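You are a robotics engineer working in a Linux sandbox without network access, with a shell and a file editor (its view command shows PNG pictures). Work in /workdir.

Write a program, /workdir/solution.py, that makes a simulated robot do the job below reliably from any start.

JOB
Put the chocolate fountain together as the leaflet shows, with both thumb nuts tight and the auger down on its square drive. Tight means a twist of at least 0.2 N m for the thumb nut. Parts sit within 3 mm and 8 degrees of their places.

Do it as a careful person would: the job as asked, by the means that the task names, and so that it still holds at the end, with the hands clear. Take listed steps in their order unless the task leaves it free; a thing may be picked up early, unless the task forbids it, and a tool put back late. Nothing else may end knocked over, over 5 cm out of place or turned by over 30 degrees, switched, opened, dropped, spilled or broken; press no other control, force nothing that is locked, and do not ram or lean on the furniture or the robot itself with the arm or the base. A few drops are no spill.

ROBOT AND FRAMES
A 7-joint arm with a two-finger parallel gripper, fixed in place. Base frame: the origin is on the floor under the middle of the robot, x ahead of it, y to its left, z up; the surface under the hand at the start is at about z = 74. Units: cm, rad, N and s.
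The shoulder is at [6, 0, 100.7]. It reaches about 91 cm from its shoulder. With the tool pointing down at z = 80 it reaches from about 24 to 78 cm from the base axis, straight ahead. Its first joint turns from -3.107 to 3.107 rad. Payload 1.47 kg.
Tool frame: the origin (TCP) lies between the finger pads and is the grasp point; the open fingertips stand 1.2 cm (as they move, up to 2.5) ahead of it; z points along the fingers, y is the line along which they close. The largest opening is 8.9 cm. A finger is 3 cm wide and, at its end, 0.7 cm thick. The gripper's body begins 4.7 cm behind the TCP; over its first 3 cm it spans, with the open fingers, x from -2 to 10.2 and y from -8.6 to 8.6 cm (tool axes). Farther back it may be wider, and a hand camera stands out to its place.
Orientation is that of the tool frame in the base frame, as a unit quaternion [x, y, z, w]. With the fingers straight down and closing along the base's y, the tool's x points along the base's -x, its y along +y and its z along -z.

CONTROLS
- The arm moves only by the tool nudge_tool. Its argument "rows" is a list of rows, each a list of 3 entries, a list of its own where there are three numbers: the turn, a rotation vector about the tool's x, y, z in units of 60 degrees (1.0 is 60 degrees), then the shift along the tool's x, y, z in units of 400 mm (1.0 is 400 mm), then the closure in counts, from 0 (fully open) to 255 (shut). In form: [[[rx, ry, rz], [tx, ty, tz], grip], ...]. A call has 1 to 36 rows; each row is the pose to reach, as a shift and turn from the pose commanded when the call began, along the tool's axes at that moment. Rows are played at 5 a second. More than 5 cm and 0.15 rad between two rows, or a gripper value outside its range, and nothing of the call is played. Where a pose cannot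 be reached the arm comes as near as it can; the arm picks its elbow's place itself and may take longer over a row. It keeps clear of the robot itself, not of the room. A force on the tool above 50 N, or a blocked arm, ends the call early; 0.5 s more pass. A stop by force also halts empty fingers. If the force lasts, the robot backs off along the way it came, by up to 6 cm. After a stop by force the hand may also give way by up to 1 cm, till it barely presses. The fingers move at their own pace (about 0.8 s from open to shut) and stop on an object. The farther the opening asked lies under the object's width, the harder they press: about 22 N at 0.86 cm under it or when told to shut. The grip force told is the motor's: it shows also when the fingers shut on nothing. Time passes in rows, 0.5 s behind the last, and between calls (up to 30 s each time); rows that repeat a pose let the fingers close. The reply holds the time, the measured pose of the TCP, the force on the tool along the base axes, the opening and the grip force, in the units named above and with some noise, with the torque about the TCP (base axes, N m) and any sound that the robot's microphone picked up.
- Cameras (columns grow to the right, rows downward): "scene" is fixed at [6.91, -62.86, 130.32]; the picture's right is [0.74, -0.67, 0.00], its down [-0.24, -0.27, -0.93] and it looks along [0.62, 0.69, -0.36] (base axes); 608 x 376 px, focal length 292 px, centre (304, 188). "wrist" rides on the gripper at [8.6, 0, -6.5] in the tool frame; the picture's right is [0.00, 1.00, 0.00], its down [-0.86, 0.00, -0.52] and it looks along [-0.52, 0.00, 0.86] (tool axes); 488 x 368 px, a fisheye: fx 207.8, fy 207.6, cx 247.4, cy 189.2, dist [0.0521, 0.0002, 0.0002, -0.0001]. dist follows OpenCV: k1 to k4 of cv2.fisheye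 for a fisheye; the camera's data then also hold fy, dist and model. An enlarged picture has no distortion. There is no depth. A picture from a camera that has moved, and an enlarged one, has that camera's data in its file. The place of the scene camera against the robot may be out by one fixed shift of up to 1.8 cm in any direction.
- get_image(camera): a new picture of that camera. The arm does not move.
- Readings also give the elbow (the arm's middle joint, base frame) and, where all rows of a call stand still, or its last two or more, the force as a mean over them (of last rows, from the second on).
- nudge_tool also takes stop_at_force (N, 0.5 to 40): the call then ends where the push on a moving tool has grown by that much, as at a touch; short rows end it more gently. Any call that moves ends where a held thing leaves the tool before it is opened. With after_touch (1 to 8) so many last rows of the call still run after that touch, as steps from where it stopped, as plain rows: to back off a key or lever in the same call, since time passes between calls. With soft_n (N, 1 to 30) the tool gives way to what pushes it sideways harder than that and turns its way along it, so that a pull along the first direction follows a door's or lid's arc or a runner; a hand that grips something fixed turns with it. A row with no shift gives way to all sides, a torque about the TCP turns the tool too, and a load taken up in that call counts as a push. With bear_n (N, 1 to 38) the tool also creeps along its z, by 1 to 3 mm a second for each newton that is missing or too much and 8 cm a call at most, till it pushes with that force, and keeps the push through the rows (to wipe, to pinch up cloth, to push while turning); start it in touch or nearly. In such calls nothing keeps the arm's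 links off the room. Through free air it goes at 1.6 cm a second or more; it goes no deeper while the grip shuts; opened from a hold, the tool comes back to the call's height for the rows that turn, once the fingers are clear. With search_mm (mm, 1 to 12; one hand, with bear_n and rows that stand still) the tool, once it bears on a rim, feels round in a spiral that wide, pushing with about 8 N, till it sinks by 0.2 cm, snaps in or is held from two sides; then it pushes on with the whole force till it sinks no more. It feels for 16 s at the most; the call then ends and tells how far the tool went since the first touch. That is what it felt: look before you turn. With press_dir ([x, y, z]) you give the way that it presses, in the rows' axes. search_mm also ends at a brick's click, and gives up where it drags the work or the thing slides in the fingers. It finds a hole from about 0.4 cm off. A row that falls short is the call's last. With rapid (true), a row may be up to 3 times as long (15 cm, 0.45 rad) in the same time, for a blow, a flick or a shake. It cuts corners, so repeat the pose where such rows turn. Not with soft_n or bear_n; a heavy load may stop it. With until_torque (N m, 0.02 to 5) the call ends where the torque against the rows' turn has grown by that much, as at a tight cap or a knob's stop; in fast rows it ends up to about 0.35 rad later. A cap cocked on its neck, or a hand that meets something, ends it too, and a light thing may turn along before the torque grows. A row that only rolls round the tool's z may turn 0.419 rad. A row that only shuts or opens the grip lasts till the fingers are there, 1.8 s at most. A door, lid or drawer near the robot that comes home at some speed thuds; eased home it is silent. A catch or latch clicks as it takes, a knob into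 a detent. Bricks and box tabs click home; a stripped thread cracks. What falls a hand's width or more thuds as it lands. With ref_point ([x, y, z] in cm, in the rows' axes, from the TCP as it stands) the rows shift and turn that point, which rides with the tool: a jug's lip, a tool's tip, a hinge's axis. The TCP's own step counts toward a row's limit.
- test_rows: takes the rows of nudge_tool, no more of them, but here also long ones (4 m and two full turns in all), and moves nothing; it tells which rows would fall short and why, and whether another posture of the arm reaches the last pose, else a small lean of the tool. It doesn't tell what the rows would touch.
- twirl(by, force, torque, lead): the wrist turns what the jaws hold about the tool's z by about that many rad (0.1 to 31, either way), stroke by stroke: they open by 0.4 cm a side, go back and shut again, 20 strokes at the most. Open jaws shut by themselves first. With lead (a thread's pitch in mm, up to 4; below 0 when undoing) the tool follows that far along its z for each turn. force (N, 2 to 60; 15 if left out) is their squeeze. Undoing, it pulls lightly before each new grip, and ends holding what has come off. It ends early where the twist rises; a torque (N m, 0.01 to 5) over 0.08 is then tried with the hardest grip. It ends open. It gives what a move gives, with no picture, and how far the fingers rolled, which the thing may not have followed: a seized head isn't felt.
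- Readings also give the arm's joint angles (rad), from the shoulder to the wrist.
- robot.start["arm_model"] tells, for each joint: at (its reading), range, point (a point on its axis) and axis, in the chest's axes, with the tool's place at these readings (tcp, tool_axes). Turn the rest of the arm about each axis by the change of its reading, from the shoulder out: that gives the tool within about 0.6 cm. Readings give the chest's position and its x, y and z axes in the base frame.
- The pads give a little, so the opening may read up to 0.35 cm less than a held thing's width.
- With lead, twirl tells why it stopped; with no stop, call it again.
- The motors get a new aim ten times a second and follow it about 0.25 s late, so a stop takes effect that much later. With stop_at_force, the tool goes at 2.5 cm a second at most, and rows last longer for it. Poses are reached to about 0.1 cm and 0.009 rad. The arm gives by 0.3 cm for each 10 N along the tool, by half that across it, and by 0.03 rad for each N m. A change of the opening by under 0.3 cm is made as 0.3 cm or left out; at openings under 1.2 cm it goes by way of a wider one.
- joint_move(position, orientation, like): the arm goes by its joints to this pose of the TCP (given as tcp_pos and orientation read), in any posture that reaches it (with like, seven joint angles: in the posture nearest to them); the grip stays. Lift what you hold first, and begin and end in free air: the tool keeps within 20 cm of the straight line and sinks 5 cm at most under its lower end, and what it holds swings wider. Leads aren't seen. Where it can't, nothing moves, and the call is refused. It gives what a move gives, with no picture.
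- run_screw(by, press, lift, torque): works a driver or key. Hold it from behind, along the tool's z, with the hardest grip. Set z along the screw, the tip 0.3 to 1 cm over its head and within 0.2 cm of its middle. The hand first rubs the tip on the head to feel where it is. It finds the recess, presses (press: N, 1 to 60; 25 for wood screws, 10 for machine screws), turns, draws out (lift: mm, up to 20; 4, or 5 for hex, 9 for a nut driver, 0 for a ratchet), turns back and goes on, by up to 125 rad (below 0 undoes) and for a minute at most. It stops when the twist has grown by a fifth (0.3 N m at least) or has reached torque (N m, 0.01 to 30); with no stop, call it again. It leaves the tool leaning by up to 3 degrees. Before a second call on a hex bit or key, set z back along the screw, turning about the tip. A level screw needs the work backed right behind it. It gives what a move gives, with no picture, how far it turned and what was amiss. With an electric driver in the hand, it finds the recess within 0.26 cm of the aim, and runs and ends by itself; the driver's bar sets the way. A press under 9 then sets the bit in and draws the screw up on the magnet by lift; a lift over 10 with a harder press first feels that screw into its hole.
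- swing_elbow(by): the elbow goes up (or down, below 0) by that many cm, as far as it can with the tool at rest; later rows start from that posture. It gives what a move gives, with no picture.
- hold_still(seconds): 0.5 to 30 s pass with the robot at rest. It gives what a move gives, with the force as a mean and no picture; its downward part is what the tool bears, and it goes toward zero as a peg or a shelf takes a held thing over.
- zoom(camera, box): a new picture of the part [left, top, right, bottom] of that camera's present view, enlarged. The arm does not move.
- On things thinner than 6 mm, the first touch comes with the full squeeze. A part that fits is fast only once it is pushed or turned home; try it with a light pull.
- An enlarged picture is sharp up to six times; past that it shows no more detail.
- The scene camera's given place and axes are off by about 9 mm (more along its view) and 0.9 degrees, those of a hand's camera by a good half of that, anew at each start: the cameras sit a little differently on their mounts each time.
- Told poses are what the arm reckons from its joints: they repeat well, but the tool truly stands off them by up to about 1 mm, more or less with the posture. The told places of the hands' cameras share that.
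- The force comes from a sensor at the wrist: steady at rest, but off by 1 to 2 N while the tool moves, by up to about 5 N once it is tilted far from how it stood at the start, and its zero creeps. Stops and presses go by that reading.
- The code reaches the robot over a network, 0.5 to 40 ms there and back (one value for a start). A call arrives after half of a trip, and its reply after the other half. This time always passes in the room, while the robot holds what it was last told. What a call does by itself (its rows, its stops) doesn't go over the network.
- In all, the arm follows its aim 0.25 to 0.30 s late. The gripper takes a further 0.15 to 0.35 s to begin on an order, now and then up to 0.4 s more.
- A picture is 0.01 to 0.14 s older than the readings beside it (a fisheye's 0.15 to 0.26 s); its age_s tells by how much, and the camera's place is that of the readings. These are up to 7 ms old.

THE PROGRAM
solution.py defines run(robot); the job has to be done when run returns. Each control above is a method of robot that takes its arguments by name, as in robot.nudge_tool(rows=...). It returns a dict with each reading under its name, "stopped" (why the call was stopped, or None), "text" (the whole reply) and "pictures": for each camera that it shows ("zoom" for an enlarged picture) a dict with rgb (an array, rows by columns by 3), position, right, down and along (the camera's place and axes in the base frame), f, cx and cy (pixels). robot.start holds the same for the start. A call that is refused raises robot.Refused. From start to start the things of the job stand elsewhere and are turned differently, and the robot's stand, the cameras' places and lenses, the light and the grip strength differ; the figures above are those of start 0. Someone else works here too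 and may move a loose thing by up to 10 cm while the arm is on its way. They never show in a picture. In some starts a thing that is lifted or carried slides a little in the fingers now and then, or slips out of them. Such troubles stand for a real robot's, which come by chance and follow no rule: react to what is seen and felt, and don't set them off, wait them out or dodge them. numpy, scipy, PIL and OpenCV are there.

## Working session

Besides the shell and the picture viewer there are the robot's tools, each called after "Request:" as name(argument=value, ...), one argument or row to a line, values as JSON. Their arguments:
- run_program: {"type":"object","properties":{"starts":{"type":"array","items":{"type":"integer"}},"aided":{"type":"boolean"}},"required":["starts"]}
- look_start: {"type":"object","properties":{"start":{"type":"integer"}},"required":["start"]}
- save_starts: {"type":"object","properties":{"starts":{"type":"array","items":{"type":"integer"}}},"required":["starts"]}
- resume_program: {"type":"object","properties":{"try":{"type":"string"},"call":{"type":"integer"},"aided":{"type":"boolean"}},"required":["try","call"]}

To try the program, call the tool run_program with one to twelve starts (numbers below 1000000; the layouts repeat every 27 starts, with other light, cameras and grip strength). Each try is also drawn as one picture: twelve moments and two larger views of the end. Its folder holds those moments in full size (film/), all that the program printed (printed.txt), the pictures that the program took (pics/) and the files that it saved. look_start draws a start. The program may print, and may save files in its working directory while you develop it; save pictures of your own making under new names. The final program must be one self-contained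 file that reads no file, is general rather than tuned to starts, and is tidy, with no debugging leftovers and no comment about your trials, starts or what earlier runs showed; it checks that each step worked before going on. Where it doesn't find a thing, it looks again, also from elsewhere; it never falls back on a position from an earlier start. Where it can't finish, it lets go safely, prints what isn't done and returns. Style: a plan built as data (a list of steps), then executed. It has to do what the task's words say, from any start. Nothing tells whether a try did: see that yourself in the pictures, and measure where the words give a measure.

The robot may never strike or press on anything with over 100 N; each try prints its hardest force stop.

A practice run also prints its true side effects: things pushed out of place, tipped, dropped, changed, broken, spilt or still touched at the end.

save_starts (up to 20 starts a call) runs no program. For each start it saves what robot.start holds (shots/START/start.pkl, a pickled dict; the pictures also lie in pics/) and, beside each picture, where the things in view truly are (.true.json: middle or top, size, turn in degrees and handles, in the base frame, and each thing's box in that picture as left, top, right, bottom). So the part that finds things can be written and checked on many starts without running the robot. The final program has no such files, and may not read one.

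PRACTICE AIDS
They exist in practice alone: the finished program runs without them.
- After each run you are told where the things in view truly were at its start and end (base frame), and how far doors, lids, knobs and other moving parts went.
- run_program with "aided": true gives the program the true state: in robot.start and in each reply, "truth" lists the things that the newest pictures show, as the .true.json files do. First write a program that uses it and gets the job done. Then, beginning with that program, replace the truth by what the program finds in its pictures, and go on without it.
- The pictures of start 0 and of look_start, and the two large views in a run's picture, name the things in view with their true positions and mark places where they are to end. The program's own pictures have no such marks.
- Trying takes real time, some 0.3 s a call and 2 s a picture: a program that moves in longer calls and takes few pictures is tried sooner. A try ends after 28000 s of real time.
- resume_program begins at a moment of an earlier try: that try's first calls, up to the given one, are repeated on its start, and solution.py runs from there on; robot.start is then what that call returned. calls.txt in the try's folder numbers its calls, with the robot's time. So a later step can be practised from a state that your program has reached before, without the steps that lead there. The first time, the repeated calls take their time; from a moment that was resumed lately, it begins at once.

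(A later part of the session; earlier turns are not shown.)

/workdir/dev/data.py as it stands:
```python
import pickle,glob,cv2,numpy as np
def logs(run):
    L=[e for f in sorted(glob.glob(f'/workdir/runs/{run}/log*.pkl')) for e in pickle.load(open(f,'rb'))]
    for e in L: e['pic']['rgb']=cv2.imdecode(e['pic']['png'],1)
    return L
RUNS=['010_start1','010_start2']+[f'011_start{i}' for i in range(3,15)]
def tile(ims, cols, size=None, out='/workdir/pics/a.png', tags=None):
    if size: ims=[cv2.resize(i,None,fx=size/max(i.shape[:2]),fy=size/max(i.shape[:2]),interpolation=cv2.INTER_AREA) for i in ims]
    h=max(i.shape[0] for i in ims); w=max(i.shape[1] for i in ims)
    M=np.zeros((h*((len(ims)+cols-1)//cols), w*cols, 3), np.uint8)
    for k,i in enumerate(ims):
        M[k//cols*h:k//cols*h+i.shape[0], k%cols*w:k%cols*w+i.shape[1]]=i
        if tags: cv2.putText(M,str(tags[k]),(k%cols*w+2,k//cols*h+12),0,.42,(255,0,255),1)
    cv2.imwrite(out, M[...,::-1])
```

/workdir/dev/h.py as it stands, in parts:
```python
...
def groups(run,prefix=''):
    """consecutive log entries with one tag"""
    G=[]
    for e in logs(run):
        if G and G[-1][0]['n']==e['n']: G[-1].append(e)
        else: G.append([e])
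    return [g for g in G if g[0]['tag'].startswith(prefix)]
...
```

```bash
cd /workdir; cat dev/mc.py; cat dev/h.py
```

```text
from h import *
import h
R17=['017_start%d'%i for i in (0,1,2,4,5,7,13,15)]+['012_start%d'%i for i in (3,10,12)]+['018_start%d'%i for i in (16,17,18,19)]
def scene(r,n):
    e=pickle.load(open(f'/workdir/runs/{r}/log00.pkl','rb'))[21]
    S=Scene(None,type('A',(),{'kinematics':KIN})); S.fountain.foot,S.fountain.axes=e['known'][0][1:]
    S.loose=[Thing(KN[k],f,a) for k,f,a in e['known'][1:]]
    hull = cv2.convexHull(np.float32([thing.foot[:2] for thing in S.things]))
    grid = np.argwhere(np.ones([*WORK_SIZE // 3, 1])) * 3 + [*WORK_CORNER, TABLE]
    S.spots = grid[[cv2.pointPolygonTest(hull, (x, y), True) > 1 for x, y, _ in grid]]
    for s in PLAN[:n+1]:
        p=next(t for t in S.loose if t.kind is s.kind); S.loose.remove(p)
    S.fountain.fitted=[posed(s.kind,np.array([s.x,0,s.height])) for s in PLAN[:n]]
    return S,p
KIN=Kinematics(pickle.load(open(glob.glob('/workdir/shots/*/start.pkl')[0],'rb')))
def one(a):
    n,i,where=a; rs=np.random.RandomState(i+100*n); S,p0=scene(R17[i%len(R17)],n); s=PLAN[n]; k=s.kind; F=S.fountain
    p=p0; tilt=0
    for _ in range(3000 if where!='own' else 0):
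        tilt=rs.choice([0,90,90,180 if k.side.by_foot else 90])
        if k is AUGER: tilt=90
        if 'tier' in k.name and tilt==90: tilt=180
        if where=='moved':
            tilt=0; c=p0.foot+rs.uniform(4,10)*level(rs.uniform(0,6.3))
        elif where=='table':
            u=rs.rand(); c=np.append((p0.foot*u+F.foot*(1-u))[:2]+rs.randn(2)*8,TABLE)
            if c[0]<F.foot[0]-19: continue
        else: c=F.at(7.4)+np.append(rs.uniform(-8,8,2),0)
        p=posed(k,c,rs.uniform(0,6.3),tilt==90); p=p.inverted() if tilt==180 else p; p.axes=p.axes@rotation(np.pi/2*UP); t=p.tubes(); o=np.vstack([x.tubes() for x in S.things])
        if where=='bowl':
            o=o[(o[:,5]>TABLE+7.6)]
            if norm((c-F.foot)[:2])>8.6-k.radius*.8: continue
        if (gaps(np.c_[t[:,:2],(t[:,4]+t[:,5])/2],o)>t[:,3:4]*.95).all(): break
    else:
        if where!='own': return None
    S.loose.append(p); J=Job.__new__(Job); J.scene=S; t0=time.time(); hops=''
    goal=Thing(k,F.at(s.height,s.x),F.axes); h.NOTES.clear()
    try:
        q,tr,end=J.choose([p],goal,TABLE+s.guide.tip+s.guide.gap) or J.make_room(p); hops='o' if q is not p else 'g' if end is goal else 'l' if end.aslant else 'u'
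    except TypeError: hops='X'
    return k.name,int(tilt),hops,time.time()-t0,i,round(float(norm((p.middle-F.foot)[:2]))),round(float(norm((p.middle-SHOULDER)[:2]))),list(h.NOTES[-1:])
if __name__=='__main__':
    for n in eval(sys.argv[2]):
        O=[o for o in pmap(one,[(n,i,sys.argv[1]) for i in range(int(sys.argv[3]))]) if o]
        if O: print(n,O[0][0],dict(sorted(Counter(f'{o[1]}{o[2]}' for o in O).items())),'tmax %.0f'%max(o[3] for o in O),[(o[1],)+o[4:7] for o in O if o[2]=='X'],flush=True)
        if len(sys.argv)>4:
            for o in O[:int(sys.argv[4])]: print('   ',*[x for a in o[7] for x in a[2:]])
import os; os.environ['OMP_NUM_THREADS']=os.environ['OPENBLAS_NUM_THREADS']='1'
from data import *
import time,sys
for f in sorted(glob.glob('/workdir/src/*.py')): exec(compile(open(f).read(),f,'exec'))
NOTES=[]
def note(*a): NOTES.append(a)
np.set_printoptions(precision=3, suppress=True, linewidth=220)
NAMES={'fountain base':BASE,'column bracket':BRACKET,'thumb nut':NUT,'white auger':AUGER,'steel column':COLUMN,'large tier':LARGE_TIER,'medium tier':MEDIUM_TIER,'small tier':SMALL_TIER,'black spacer':SPACER,'steel crown':CROWN,'silver trophy':TROPHY,'auger holder':HOLDER,'fountain leaflet':LEAFLET}
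def view(e,mount=np.zeros(6)): return View(e['pic'],np.array(e['tcp']),Rotation.from_quat(e['quat']).as_matrix(),e['w']).correct(mount)
def tthing(t):
    k=NAMES[t['name']]; yaw=t['yaw']*DEG; f=np.array(t['centre'][:2]+[t['foot_top_z'][0]])
    if k is LEAFLET: yaw+=np.pi/2; f=f-9.65*level(yaw)
    x=Thing(k,f,rotation(yaw*UP)); x.ttilt=t['tilt']; return x
def truths(E):
    T=[]
    for e in E:
        for t in e['truth']:
            if t['name'] in NAMES:
                x=tthing(t)
                if not any(y.kind is x.kind and norm(y.foot-x.foot)<1 for y in T): T.append(x)
    return T
def overlay(v,things,others=(),scale=1,gamma=1):
    im=cv2.resize((255*(v.picture['rgb']/255.)**gamma).astype(np.uint8),None,fx=scale,fy=scale,interpolation=cv2.INTER_CUBIC)
    for t in things:
        for p in (v.project(v.trace(t,others)[0])+.5)*scale-.5: cv2.circle(im,(int(round(p[0])),int(round(p[1]))),1,(255,0,0),-1)
    return im
from multiprocessing import Pool
def pmap(f,xs):
    with Pool(2) as p: return p.map(f,xs,1)
KN={k.name:k for k in NAMES.values()}
def groups(run,prefix=''):
    """consecutive log entries with one tag"""
    G=[]
    for e in logs(run):
        if G and G[-1][0]['n']==e['n']: G[-1].append(e)
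        else: G.append([e])
    return [g for g in G if g[0]['tag'].startswith(prefix)]
def state(g):
    e=g[0]; V=[view(x,g[-1]['mount']) for x in g]
    F=Fountain(BASE,e['known'][0][1].copy(),e['known'][0][2],[Thing(KN[n],f,a) for n,f,a in e['fitted']]); L=[Thing(KN[n],f.copy(),a) for n,f,a in e['known'][1:]]
    p=e['hold'] and Thing(KN[e['hold'][0]],*e['hold'][1:]).carried(V[0].tcp,V[0].tool)
    return V,F,L,p
```

```bash
cd /workdir; grep -n "medium" runs/025_start19/notes.txt | cut -c1-200; for r in runs/019_* runs/025_*; do echo $r $(grep "^hover" $r/notes.txt | sed -E 's/.*\[ *([-0-9.]+) +([-0-9.]+) +([-0-9.]+) *\].*/\3/' | tr '\n' ' '); done
```

```text
3:stock medium tier 0.81 [ 0.14  0.12 -0.32] y-0.0 t0
98:PLAN medium tier fit 5.40 1.60 [ 40.  23.  78. 267.  45.] [ 42.  -8.  96. 268.  45.] 0.00 [(13, 5), (0, 35), (20, 35)]
99:hover medium tier 0.43 [ 0.26 -0.13 -0.43] y-0.0 t0
103:SETBACK medium tier it does not come free 1500.80
106:found medium tier 0.76 0 [0.12 0.   0.02] y0.0 t0
108:PLAN medium tier fit 5.50 1.60 [ 39.  23.  78. 285.  45.] [ 41.  -8.  96. 288.  45.] 0.00 [(0, 4), (0, 34), (21, 34)]
109:hover medium tier 0.70 [0.11 0.08 0.04] y0.0 t0
111:measure medium tier 0.56 0.69 0.67 moved [ 0.09 -0.21  0.07] tilt 1.01 err [ 0.07 -0.03  0.05] y0.0 t1 guide [ 0.08 -0.04 -0.01] y0.0 t0
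112:left medium tier 0.06
113:done medium tier 0.47 [0.12 0.08 0.07] y0.0 t0
114:FITTED medium tier [-0.01 -0.03 -0.03]
runs/019_start1 0.1 -0. -0.03 0.01 0.13 0.14 0.08 -0.07 0.09 0.09 0.14
runs/019_start11 0.19 0.03 0.08 0.15 0.2 0.19 0.19 0.18 0.21 0.22 0.2 0.21 0.2 0.2 0.21 0.2 0.21 0.19 0.2 0.22 0.2 0.22 0.19 0.22 0.2 0.19 0.22 0.19 0.19 0.19 0.2 0.22 0.23 0.27 0.24 0.23 0.24
runs/019_start12 0.04 -0.12 -0.01 -0.14 0.08 0.02 0.04 0.02 -0.19 0.02 0.06 0.09 -1.19
runs/019_start14 0.1 -0.02 -0.01 0.12 0.09 0.08 -0.09 0.17 0.15 0.11 0.16 0.1
runs/019_start16 0.04 -0.02 -0.12 0. -0.04 -0.04 0.04 -0.03 0.02 0.01 -0.01
runs/019_start6 0.14 -0.02 -0.08 -0.01 0.1 0.04 0.04 0.05 0.03 0.02 0.12 0.04
runs/019_start8 0.09 -0.1 -0.01
runs/019_start9 0.09 -0. -0.02 0.03 0.04 0.08 0.07 0.04 0.07 0.04 0.09
runs/025_start0 0.09 0.11 -0.03 -0.04 0.1 0.09 0.07 0.08 0.12 0.06 -0.03 0.11 0.11 -0.09 0.09 0.12 0.13 0.11 0.13 0.14 0.15
runs/025_start17 -0.12 0.14 -0.04 0.05 -0.06 0.03 -0.04 -0.07 0.05 0.03
runs/025_start18 0.13 0.14 0.02 0.09
runs/025_start19 0.07 0.09 -0.17 0.01 -0.22 -0.04 -0.09 -0.2 0.01 -0.43 0.04 0.06 0.06 0.02
runs/025_start4 -0.03 0.02 -0.19 0.01 -0.14 0.06 -0.06 -0.27 0.08 0.09 0.03 -0.2 hover small tier 0.83
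runs/025_start5 0. -0.08 -0.03
runs/025_start7 0.11 0.05 -0.05 0.
```

```bash
cd /workdir; grep -h "^PLAN" runs/025_start{0,7,18,19}/notes.txt | cut -c1-170 | head -70
```

```text
PLAN bracket fit 5.90 1.60 [ 57. -15.  78. 261.   0.] [ 48.  12.  85. 258.   0.] 0.00 [(0, 4), (0, 14), (26, 14)]
PLAN bracket fit 6.00 1.60 [ 56. -13.  78. 256.   0.] [ 48.  12.  85. 258.   0.] 0.00 [(0, 3), (0, 13), (24, 13)]
PLAN thumb nut fit 10.80 1.60 [ 35.  24.  77. 316.   0.] [ 47.   4.  86. 266.   0.] 0.00 [(0, 4), (0, 15), (19, 15)]
PLAN thumb nut fit 9.20 1.60 [ 46.  48.  77. 252.   0.] [ 49.  19.  86. 251.   0.] 0.00 [(11, 4), (0, 14), (15, 14)]
PLAN thumb nut lay 11.80 1.60 [ 44.  36.  77. 163. -62.] [ 56. -17.  77. 337.  28.] 0.00 [(39, 16), (0, 5), (8, 5)]
PLAN thumb nut stand 20.80 1.60 [ 59. -19.  77. 154.  28.] [ 56. -18.  77. 178. -62.] 0.00 [(0, 4), (0, 5), (4, 5)]
PLAN thumb nut lay 8.40 1.60 [ 56. -17.  77. 159. -45.] [ 56. -17.  77. 157. -45.] 0.00 [(0, 4), (0, 5), (0, 5)]
PLAN thumb nut stand 20.70 1.60 [ 59. -19.  77. 154.  28.] [ 56. -18.  77. 178. -62.] 0.00 [(0, 4), (0, 5), (4, 5)]
PLAN thumb nut lay 10.20 1.60 [ 59. -18.  77. 167.   0.] [ 58. -18.  77. 158.   0.] 0.00 [(1, 4), (0, 5), (0, 5)]
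PLAN thumb nut stand 21.00 1.60 [ 59. -19.  77. 154.  28.] [ 56. -18.  77. 178. -62.] 0.00 [(0, 4), (0, 5), (4, 5)]
PLAN thumb nut lay 8.50 1.60 [ 56. -18.  77. 338.  28.] [ 56. -17.  77. 337.  28.] 0.00 [(0, 4), (0, 5), (0, 5)]
PLAN thumb nut stand 21.00 1.60 [ 59. -19.  77. 154.  28.] [ 56. -18.  77. 178. -62.] 0.00 [(0, 4), (0, 5), (4, 5)]
PLAN thumb nut lay 11.60 1.60 [ 58. -18.  77.  67.   0.] [ 58. -18.  77.  58.   0.] 0.00 [(0, 4), (0, 5), (0, 5)]
PLAN thumb nut stand 21.00 1.60 [ 59. -19.  77. 154.  28.] [ 56. -18.  77. 178. -62.] 0.00 [(0, 4), (0, 5), (4, 5)]
PLAN thumb nut stand 17.50 1.60 [ 59. -19.  77. 150.  28.] [ 52. -17.  77. 197. -62.] 0.00 [(0, 4), (0, 5), (8, 5)]
PLAN thumb nut fit 10.20 1.60 [ 54. -16.  77.  46.   0.] [49. 19. 86. 71.  0.] 0.00 [(9, 4), (0, 15), (22, 15)]
PLAN thumb nut fit 10.20 1.60 [ 54. -16.  77.  43.   0.] [49. 19. 86. 71.  0.] 0.00 [(9, 4), (0, 15), (22, 15)]
PLAN auger fit 1.70 1.60 [66. -9. 95. 76. 25.] [ 47.  11. 102.  59.  25.] 0.00 [(10, 6), (0, 14), (17, 14)]
PLAN column fit 5.00 1.60 [68.  6. 90. 74. 30.] [47. 11. 99. 69. 30.] 0.00 [(1, 14), (11, 31), (9, 31), (0, 31)]
PLAN large tier fit 10.10 1.60 [ 69.  32.  78. 278.  45.] [ 48.  13.  91. 277.  45.] 0.00 [(0, 14), (7, 34), (23, 34), (0, 34)]
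PLAN spacer fit 9.50 1.60 [ 43. -11.  77.  41.  45.] [47. 11. 93. 49. 45.] 0.00 [(0, 4), (0, 34), (18, 34)]
PLAN medium tier fit 5.70 1.60 [ 52.  37.  78. 263.  45.] [ 48.  13.  96. 267.  45.] 0.00 [(6, 4), (0, 35), (20, 35)]
PLAN medium tier fit 5.60 1.60 [ 47.  37.  79. 265.  45.] [ 48.  13.  96. 267.  45.] 0.00 [(0, 14), (0, 34), (20, 34)]
PLAN spacer fit 7.80 1.60 [ 38. -18.  77.  78.  45.] [48. 10. 97. 80. 45.] 0.00 [(6, 5), (0, 34), (17, 34)]
PLAN small tier fit 5.20 1.60 [ 45. -29.  78.  59.  45.] [ 47.  10. 100.  60.  45.] 0.00 [(15, 4), (0, 34), (18, 34)]
PLAN crown fit 3.50 1.60 [ 62.  44.  78. 276.  45.] [ 48.  13. 103. 277.  45.] 0.00 [(15, 4), (0, 34), (17, 34)]
PLAN crown fit 5.60 1.60 [ 50.  27.  78. 253.  45.] [ 48.  13. 103. 257.  45.] 3.00 [(0, 14), (0, 34), (16, 34)]
PLAN bracket fit 6.40 1.60 [ 70. -16.  78. 133.   0.] [48. 18. 85. 82.  0.] 0.00 [(3, 14), (4, 25), (36, 25), (0, 25)]
PLAN bracket fit 8.50 1.60 [ 61. -11.  78.  90.  15.] [48. 18. 85. 42. 15.] 0.00 [(0, 6), (0, 23), (30, 23)]
PLAN thumb nut fit 9.00 1.60 [ 54.  60.  77. 270.   0.] [ 48.  11.  86. 269.   0.] 0.00 [(21, 5), (0, 15), (22, 15)]
PLAN thumb nut fit 9.10 1.60 [62. 57. 77. 93.  0.] [48. 11. 86. 89.  0.] 0.00 [(24, 7), (0, 15), (22, 15)]
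PLAN bracket fit 9.00 1.60 [ 71.  -1.  78. 296.  15.] [ 52.   5.  85. 275.  15.] 0.00 [(0, 4), (0, 14), (21, 14)]
PLAN bracket fit 11.30 1.60 [ 74.  -6.  78. 301.  15.] [ 52.   5.  86. 275.  15.] 0.00 [(3, 14), (4, 24), (19, 24), (0, 24)]
PLAN auger stand 4.40 1.60 [ 61. -16.  95.  29.  41.] [ 49. -30.  95.  50.  25.] 0.00 [(8, 9), (0, 5), (11, 5)]
PLAN spacer stand 13.30 1.60 [ 62. -20.  77.  60. -15.] [ 60. -23.  77.  63. -15.] 0.00 [(4, 4), (0, 5), (0, 5)]
PLAN bracket fit 6.20 1.60 [ 52. -36.  78. 151.   0.] [ 42.  -9.  85. 219.   0.] 0.00 [(0, 4), (0, 14), (24, 14)]
PLAN bracket fit 6.00 1.60 [ 56. -29.  78. 118.   0.] [ 42.  -9.  85. 179.   0.] 0.00 [(0, 3), (0, 13), (22, 13)]
PLAN thumb nut fit 9.50 1.60 [ 44.  36.  77. 204.   0.] [ 48.  -9.  86. 179.   0.] 0.00 [(30, 5), (0, 15), (13, 15)]
PLAN thumb nut fit 11.00 1.60 [ 52.  29.  77. 200.   0.] [ 48.  -9.  86. 179.   0.] 0.00 [(24, 6), (0, 14), (13, 14)]
PLAN thumb nut fit 8.70 1.60 [ 51.  39.  77. 181.   0.] [ 36.  -9.  86. 179.   0.] 0.00 [(24, 8), (0, 15), (18, 15)]
PLAN auger fit 2.10 1.60 [ 63. -17.  95.  55.  25.] [ 41. -10. 102.  80.  25.] 0.00 [(8, 6), (0, 15), (16, 15)]
PLAN column fit 3.60 1.60 [ 69. -38.  90.  68.  30.] [ 41. -10.  99.  70.  30.] 0.00 [(22, 4), (0, 31), (16, 31)]
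PLAN large tier fit 6.70 1.60 [ 59.  15.  78. 245.  45.] [ 42.  -8.  91. 248.  45.] 0.00 [(42, 14), (0, 35), (22, 35)]
PLAN spacer fit 8.10 1.60 [ 43. -36.  77.  56.  45.] [ 41. -10.  92.  60.  45.] 0.00 [(5, 4), (0, 34), (17, 34)]
PLAN medium tier fit 5.40 1.60 [ 40.  23.  78. 267.  45.] [ 42.  -8.  96. 268.  45.] 0.00 [(13, 5), (0, 35), (20, 35)]
PLAN medium tier fit 5.50 1.60 [ 39.  23.  78. 285.  45.] [ 41.  -8.  96. 288.  45.] 0.00 [(0, 4), (0, 34), (21, 34)]
PLAN spacer fit 16.40 1.60 [ 65.  -5.  77. 295.  45.] [ 41.  -8.  97. 298.  45.] 0.00 [(7, 10), (0, 34), (17, 34)]
PLAN small tier fit 5.10 1.60 [ 50. -57.  78.  67.  45.] [ 41. -11. 100.  71.  45.] 0.00 [(18, 4), (0, 34), (19, 34)]
PLAN crown fit 3.30 1.60 [ 57.  32.  78. 268.  45.] [ 41.  -8. 103. 268.  45.] 0.00 [(23, 4), (0, 35), (17, 35)]
```

```bash
cd /workdir; sed -n 98,103p runs/025_start19/notes.txt | cut -c1-300; grep -n " 149[0-9]\.\| 1500\.\| 148[0-9]\." runs/025_start19/moves.txt | cut -c1-330; grep -h SURVEY runs/019_*/notes.txt runs/025_start19/notes.txt | cut -c1-120 | head -40
```

```text
PLAN medium tier fit 5.40 1.60 [ 40.  23.  78. 267.  45.] [ 42.  -8.  96. 268.  45.] 0.00 [(13, 5), (0, 35), (20, 35)]
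hover medium tier 0.43 [ 0.26 -0.13 -0.43] y-0.0 t0
STOP  [0.08 0.21 0.46] [-2.3, 0.5, 11.9] [42.59 15.64 78.33]
width 0.02
STOP  [-0.1  -0.19 -0.51] [0.0, -0.2, 0.0] [42.41 15.24 79.86]
SETBACK medium tier it does not come free 1500.80
339:506 nudge_tool 1490.6 done spacer [42.3, 15.65, 84.9] q[0.628, 0.19, 0.143, 2.276, -0.791, 1.204, -0.646] F[-0.1, -0.3, 1.0] w6.21 []
340:510 nudge_tool 1491.7 hover medium tier [42.49, 15.39, 84.88] q[0.623, 0.188, 0.14, 2.279, -0.794, 1.201, -0.649] F[0.0, -0.3, 1.0] w6.21 []
341:511 nudge_tool 1494.6 hover medium tier [42.52, 15.42, 80.39] q[0.623, 0.3, 0.129, 2.278, -0.848, 1.126, -0.56] F[-0.1, -0.4, 0.8] w6.21 []
342:512 nudge_tool 1496.5 hover medium tier [42.53, 15.46, 77.98] q[0.625, 0.365, 0.122, 2.269, -0.88, 1.091, -0.515] F[-0.2, -0.7, 4.0] w6.23 []
343:513 nudge_tool 1499.3 hover medium tier [42.59, 15.64, 78.33] q[0.628, 0.361, 0.124, 2.264, -0.876, 1.1, -0.515] F[-2.3, 0.5, 11.9] w4.67 []
344:514 nudge_tool 1500.8 hover medium tier [42.41, 15.24, 79.86] q[0.621, 0.314, 0.129, 2.279, -0.855, 1.122, -0.552] F[0.0, -0.2, 0.0] w4.67 []
SURVEY [ 0.12 -0.23  0.29 -0.22 -0.22 -0.81] 14 base [ 0.05 -0.11  0.06] y-0.0 t0
SURVEY [-0.42  0.35 -0.97 -0.12  0.39  0.32] 14 base [-0.2   0.16  0.2 ] y0.5 t0
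SURVEY [-0.42  0.35 -0.97 -0.12  0.39  0.32] 9 base [-0.19  0.15  0.26] y0.6 t0
SURVEY [-0.42  0.35 -0.97 -0.12  0.39  0.32] 9 base [-0.19  0.17  0.28] y0.6 t0
SURVEY [-0.42  0.35 -0.97 -0.12  0.39  0.32] 9 base [-0.18  0.13  0.25] y0.6 t0
SURVEY [-0.42  0.35 -0.97 -0.12  0.39  0.32] 9 base [-0.18  0.14  0.25] y0.6 t0
SURVEY [-0.42  0.35 -0.97 -0.12  0.39  0.32] 9 base [-0.19  0.16  0.27] y0.5 t0
SURVEY [-0.42  0.35 -0.97 -0.12  0.39  0.32] 9 base [-0.2   0.14  0.28] y0.6 t0
SURVEY [-0.42  0.35 -0.97 -0.12  0.39  0.32] 9 base [-0.19  0.12  0.25] y0.6 t0
SURVEY [-0.31  0.2   0.84  0.5   0.39  0.57] 14 base [-0.08  0.03  0.05] y-0.5 t0
SURVEY [-0.31  0.2   0.84  0.5   0.39  0.57] 13 base [-0.05 -0.02  0.07] y0.4 t0
SURVEY [-0.31  0.2   0.84  0.5   0.39  0.57] 11 base [-0.03 -0.06  0.09] y-0.1 t0
SURVEY [-0.31  0.2   0.84  0.5   0.39  0.57] 10 base [-0.03 -0.05  0.08] y-0.1 t0
SURVEY [-0.31  0.2   0.84  0.5   0.39  0.57] 10 base [-0.03 -0.05  0.06] y-0.1 t0
SURVEY [-0.31  0.2   0.84  0.5   0.39  0.57] 10 base [-0.03 -0.05  0.08] y-0.1 t0
SURVEY [-0.31  0.2   0.84  0.5   0.39  0.57] 11 base [-0.06  0.01  0.04] y-0.2 t0
SURVEY [-0.31  0.2   0.84  0.5   0.39  0.57] 6 base [ 0.07 -0.04  0.05] y-0.3 t0
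SURVEY [-0.31  0.2   0.84  0.5   0.39  0.57] 5 base [ 0.06 -0.03  0.06] y-0.4 t0
SURVEY [-0.31  0.2   0.84  0.5   0.39  0.57] 5 base [ 0.07 -0.03  0.09] y-0.2 t0
SURVEY [-0.31  0.2   0.84  0.5   0.39  0.57] 5 base [ 0.06 -0.05  0.09] y0.1 t0
SURVEY [-0.31  0.2   0.84  0.5   0.39  0.57] 5 base [ 0.08 -0.05  0.07] y-0.2 t0
SURVEY [-0.31  0.2   0.84  0.5   0.39  0.57] 5 base [ 0.07 -0.05  0.1 ] y-0.4 t0
SURVEY [-0.31  0.2   0.84  0.5   0.39  0.57] 5 base [ 0.07 -0.04  0.06] y-0.2 t0
SURVEY [-0.31  0.2   0.84  0.5   0.39  0.57] 5 base [ 0.08 -0.03  0.07] y-0.3 t0
SURVEY [-0.17  0.46 -0.19  0.57 -1.26 -0.05] 14 base [-0.02 -0.    0.1 ] y-0.0 t0
SURVEY [-0.17  0.46 -0.19  0.57 -1.26 -0.05] 13 base [ 0.01 -0.02  0.17] y0.0 t0
SURVEY [ 0.06  1.   -1.84  0.23  1.24 -0.39] 14 base [-0.11  0.06  0.06] y-0.3 t0
SURVEY [-0.21  0.22  0.9   0.15  0.42 -0.25] 14 base [ 0.11  0.2  -0.02] y-0.0 t0
SURVEY [-0.21  0.22  0.9   0.15  0.42 -0.25] 7 base [ 0.1   0.21 -0.04] y0.3 t0
SURVEY [ 0.07 -0.01  0.3   0.17 -0.02 -0.15] 14 base [-0.06 -0.03  0.04] y-0.3 t0
SURVEY [ 0.07 -0.01  0.3   0.17 -0.02 -0.15] 12 base [ 0.01 -0.06  0.07] y-0.2 t0
SURVEY [ 0.07 -0.01  0.3   0.17 -0.02 -0.15] 11 base [-0.01 -0.05  0.08] y0.3 t0
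SURVEY [ 0.07 -0.01  0.3   0.17 -0.02 -0.15] 11 base [-0.01 -0.04  0.06] y0.3 t0
SURVEY [ 0.07 -0.01  0.3   0.17 -0.02 -0.15] 11 base [-0.03 -0.03  0.09] y0.1 t0
SURVEY [ 0.07 -0.01  0.3   0.17 -0.02 -0.15] 11 base [-0.04 -0.03  0.01] y0.3 t0
SURVEY [ 0.07 -0.01  0.3   0.17 -0.02 -0.15] 11 base [-0.01 -0.05  0.06] y0.2 t0
SURVEY [ 0.07 -0.01  0.3   0.17 -0.02 -0.15] 11 base [-0.03 -0.02  0.05] y0.3 t0
SURVEY [ 0.07 -0.01  0.3   0.17 -0.02 -0.15] 11 base [-0.02 -0.04  0.11] y0.3 t0
SURVEY [-0.03  0.09  0.92  0.24  0.03 -1.1 ] 14 base [-0.09  0.    0.09] y-0.1 t0
SURVEY [-0.33 -0.22 -0.49 -0.25  1.07  0.71] 14 base [ 0.1   0.04 -0.01] y0.4 t0
```

```bash
cd /workdir; grep -n "DROP small" -A28 runs/025_start4/notes.txt | cut -c1-220; ls runs/025_start4 runs/025_start4/film
```

```text
112:DROP small tier [ -0.67 -18.38  22.39]
113-SETBACK small tier practice drop 1694.10
114-examined [ 41.56 -16.45  75.29] [(180, 0.91), (175, 0.85), (180, 0.85), (180, 0.83), (173, 0.77)]
115-found small tier 0.91 180 
116-SURVEY [-0.16  0.12 -0.69  0.03 -0.15 -0.2 ] 5 base 
117-PLAN small tier lay 5.10 1.60 [ 39. -27.  78. 265. -62.] [ 46. -36.  79.  36.  53.] 0.00 [(4, 12), (0, 5), (6, 5)]
118-PLAN small tier stand 3.00 1.60 [ 50. -33.  81. 213. -10.] [ 48. -36.  78. 276. -75.] 0.00 [(0, 4), (0, 4), (3, 4)]
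119-hover small tier 0.83 
120-TOUCH [ 0.03 -0.04  0.23]
121-width -0.15
122-set down [ 0.03 -0.03 -0.37]
123-examined [57.24 21.95 75.48] [(9, 0.29), (15, 0.28), (17, 0.28), (19, 0.27), (0, 0.26)]
124-examined [ 43.8  -69.39  75.44] [(141, 0.29), (135, 0.26), (141, 0.24), (166, 0.23), (173, 0.23)]
125-examined [54.96 -3.61 85.36] [(151, 0.4), (163, 0.29), (167, 0.28), (152, 0.24), (145, 0.24)]
126-found small tier 0.40 151 [  41.66 -130.41   84.71] y0.0 t0
127-SURVEY [-0.16  0.12 -0.69  0.03 -0.15 -0.2 ] 4 base [0.09 0.13 0.09] y0.4 t0
128-SETBACK small tier it is nowhere to be seen 2009.50
129-examined [57.01 21.97 75.39] [(6, 0.31), (22, 0.28), (0, 0.25)]
130-examined [51.02 -2.97 89.93] [(146, 0.31), (147, 0.31), (141, 0.31)]
131-examined [ 43.78 -69.6   75.39] [(140, 0.28), (136, 0.26), (140, 0.25), (156, 0.22), (133, 0.21)]
132-examined [49.14 30.76 75.46] [(130, 0.11), (124, 0.1), (0, 0.06)]
133-found small tier 0.31 146 [  37.92 -129.92   88.5 ] y-0.0 t0
134-SURVEY [-0.16  0.12 -0.69  0.03 -0.15 -0.2 ] 4 base [0.07 0.12 0.03] y0.6 t0
135-SETBACK small tier it is nowhere to be seen 2166.80
136-examined [50.67 -2.67 89.49] [(152, 0.32), (142, 0.31), (142, 0.26), (147, 0.26)]
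137-examined [ 43.75 -69.55  75.52] [(136, 0.26), (125, 0.21), (125, 0.21), (0, 0.06)]
138-examined [ 52.15 -59.74  75.45] [(123, 0.17), (0, 0.05)]
139-examined [49.15 30.95 75.53] [(116, 0.15), (0, 0.04)]
140-found small tier 0.32 152 [  38.28 -128.03   88.47] y-0.0 t0
runs/025_start4:
calls.txt
film
film.png
log00.pkl
log01.pkl
log02.pkl
log03.pkl
log04.pkl
log05.pkl
log06.pkl
log07.pkl
log08.pkl
log09.pkl
log10.pkl
log11.pkl
log12.pkl
log13.pkl
log14.pkl
moves.txt
notes.txt
pics
printed.txt
solution.py

runs/025_start4/film:
00_0s.png
01_54s.png
02_140s.png
03_232s.png
04_379s.png
05_644s.png
06_1008s.png
07_1323s.png
08_1648s.png
09_1930s.png
10_2425s.png
11_2931s.png
```

```bash
cd /workdir; awk '$3>1800 && $3<1900' runs/025_start4/moves.txt | sed -E 's/q\[[^]]*\]//' | cut -c1-260
```

```text
619 nudge_tool 1800.4 examine small tier [29.19, -19.0, 108.02]  F[-0.6, 0.3, -0.3] w8.87 []
622 nudge_tool 1802.4 examine small tier [39.47, -27.37, 108.0]  F[-0.7, -0.1, -0.5] w8.87 []
625 nudge_tool 1805.1 examine small tier [48.58, -7.55, 108.04]  F[-1.0, -0.4, -0.3] w8.87 []
628 nudge_tool 1807.2 examine small tier [35.51, -5.28, 108.02]  F[-0.6, -0.1, -0.3] w8.87 []
631 nudge_tool 1813.0 examine small tier [35.54, -5.26, 111.03]  F[-0.7, 0.2, -0.4] w8.87 []
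632 joint_move 1816.0 examine small tier [40.85, -17.78, 110.97]  F[-1.1, 0.6, -0.4] w8.87 []
633 nudge_tool 1818.4 examine small tier [40.85, -17.76, 110.97]  F[-1.1, 0.6, -0.2] w6.2 []
634 nudge_tool 1829.6 examine small tier [40.81, -17.7, 85.3]  F[-0.9, 0.1, -0.6] w6.2 []
638 nudge_tool 1830.8 hover small tier [40.76, -17.85, 85.31]  F[-1.1, 0.2, -0.4] w6.2 []
639 nudge_tool 1833.8 hover small tier [40.81, -17.87, 80.8]  F[-1.1, 0.1, -0.4] w6.2 []
640 nudge_tool 1836.0 hover small tier [40.8, -17.91, 78.49]  F[-1.3, -0.1, -0.5] w6.17 ["stopped in row 7: the force on the tool changed by as much as was asked; the commanded pose now lies on the row's line, as far along as the tool got"]
641 nudge_tool 1837.2 hover small tier [40.8, -17.9, 78.91]  F[-1.2, 0.2, -0.8] w6.2 []
642 nudge_tool 1839.6 hover small tier [40.8, -17.9, 78.91]  F[-1.0, 0.0, -0.6] w4.5 []
643 nudge_tool 1841.0 hover small tier [40.78, -17.85, 80.8]  F[-1.0, 0.0, -1.5] w4.5 []
644 nudge_tool 1842.8 hover small tier [40.77, -17.7, 89.9]  F[-0.9, 0.0, -1.3] w4.5 []
645 nudge_tool 1847.5 hover small tier [41.97, -19.42, 89.91]  F[-0.6, 0.2, -1.3] w4.5 []
646 nudge_tool 1852.1 hover small tier [42.84, -21.04, 89.94]  F[-0.9, 0.3, -1.1] w4.5 []
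647 nudge_tool 1853.7 hover small tier [42.9, -20.96, 83.67]  F[-0.7, -0.1, -0.6] w4.5 []
648 nudge_tool 1855.3 hover small tier [42.85, -27.05, 83.68]  F[-1.0, 0.1, -0.6] w4.5 []
649 nudge_tool 1856.5 hover small tier [42.85, -27.05, 83.69]  F[-0.9, 0.2, -0.5] w4.5 []
650 nudge_tool 1859.7 hover small tier [42.91, -26.99, 80.63]  F[-0.7, 0.0, -0.7] w4.5 []
651 nudge_tool 1862.6 hover small tier [42.92, -27.03, 78.3]  F[-0.8, -0.1, -0.1] w4.5 ["stopped in row 12: the force on the tool changed by as much as was asked; the commanded pose now lies on the row's line, as far along as the tool got"]
652 nudge_tool 1865.0 hover small tier [42.92, -27.03, 78.3]  F[-1.0, -0.1, -0.1] w6.17 []
653 nudge_tool 1867.5 hover small tier [34.91, -27.0, 85.31]  F[-0.8, 0.2, -1.0] w6.17 []
654 nudge_tool 1870.3 hover small tier [34.84, -27.0, 111.01]  F[-0.8, 0.0, -1.1] w6.17 []
655 nudge_tool 1872.7 hover small tier [34.85, -27.01, 110.98]  F[-0.9, -0.2, -1.3] w8.96 []
656 joint_move 1874.7 survey [40.43, -24.1, 109.01]  F[-1.3, -0.1, -0.7] w8.96 []
657 nudge_tool 1875.8 survey [40.4, -24.08, 109.02]  F[-1.3, 0.0, -0.7] w8.96 []
659 nudge_tool 1879.9 survey [57.96, -29.98, 108.96]  F[-0.8, 0.2, -0.7] w8.99 []
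661 nudge_tool 1883.1 survey [68.97, -2.16, 108.96]  F[-0.6, -0.1, -0.9] w8.99 []
663 nudge_tool 1885.9 survey [64.41, 23.62, 109.0]  F[-1.3, -0.3, -1.0] w8.99 []
665 nudge_tool 1889.0 survey [47.03, 41.0, 108.99]  F[-0.7, -0.1, -0.8] w8.99 []
667 nudge_tool 1892.0 survey [32.78, 29.7, 108.96]  F[-0.5, 0.0, -0.9] w8.99 []
669 nudge_tool 1894.8 survey [45.08, 8.31, 108.94]  F[-0.9, -0.1, -0.5] w8.99 []
671 nudge_tool 1897.2 survey [37.47, -5.53, 109.01]  F[-0.8, 0.0, -0.8] w8.99 []
```

View /workdir/runs/025_start4/film/09_1930s.png

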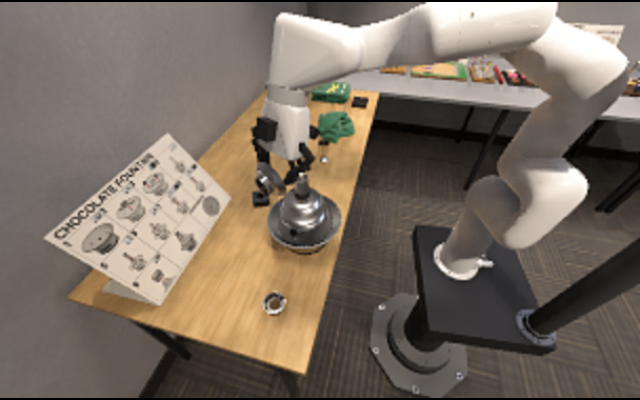

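```bash
cd /workdir/dev; cat data.py; cat > t1.py <<'E'
from h import *
G=groups('025_start4')
i=[k for k,g in enumerate(G) if g[0]['tag']=='hover small tier'][-1]
ims=[e['pic']['rgb'] for e in G[i][:2]+G[i+1][:4]]
for e in G[i+1][:8]: print([(t['centre'],t['tilt']) for t in e['truth'] or [] if t['name']=='small tier'])
tile(ims,3,(488,368))
E
python t1.py
```

```text
import pickle,glob,cv2,numpy as np
def logs(run):
    L=[e for f in sorted(glob.glob(f'/workdir/runs/{run}/log*.pkl')) for e in pickle.load(open(f,'rb'))]
    for e in L: e['pic']['rgb']=cv2.imdecode(e['pic']['png'],1)
    return L
RUNS=['010_start1','010_start2']+[f'011_start{i}' for i in range(3,15)]
def tile(ims, cols, size=None, out='/workdir/pics/a.png', tags=None):
    if size: ims=[cv2.resize(i,None,fx=size/max(i.shape[:2]),fy=size/max(i.shape[:2]),interpolation=cv2.INTER_AREA) for i in ims]
    h=max(i.shape[0] for i in ims); w=max(i.shape[1] for i in ims)
    M=np.zeros((h*((len(ims)+cols-1)//cols), w*cols, 3), np.uint8)
    for k,i in enumerate(ims):
        M[k//cols*h:k//cols*h+i.shape[0], k%cols*w:k%cols*w+i.shape[1]]=i
        if tags: cv2.putText(M,str(tags[k]),(k%cols*w+2,k//cols*h+12),0,.42,(255,0,255),1)
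    cv2.imwrite(out, M[...,::-1])
[([42.9, -22.9, 108.0], 99)]
[([57.1, -28.5, 106.5], 135)]
[([67.5, -2.1, 106.3], 140)]
[([63.0, 23.0, 106.4], 140)]
[([46.9, 39.1, 106.7], 130)]
[([34.6, 28.6, 106.8], 125)]
[([47.5, 6.7, 108.1], 95)]
[([38.6, -7.1, 106.7], 130)]Traceback (most recent call last):
  File "/workdir/dev/t1.py", line 6, in <module>
    tile(ims,3,(488,368))
    ~~~~^^^^^^^^^^^^^^^^^
  File "/workdir/dev/data.py", line 8, in tile
    if size: ims=[cv2.resize(i,None,fx=size/max(i.shape[:2]),fy=size/max(i.shape[:2]),interpolation=cv2.INTER_AREA) for i in ims]
                                       ~~~~^~~~~~~~~~~~~~~~~
TypeError: unsupported operand type(s) for /: 'tuple' and 'int'
```

```bash
cd /workdir/dev; sed -i 's/tile(ims,3,(488,368))/tile(ims,3,488)/; /^for e in G/d' t1.py; python t1.py
```

```text
(no output)
```

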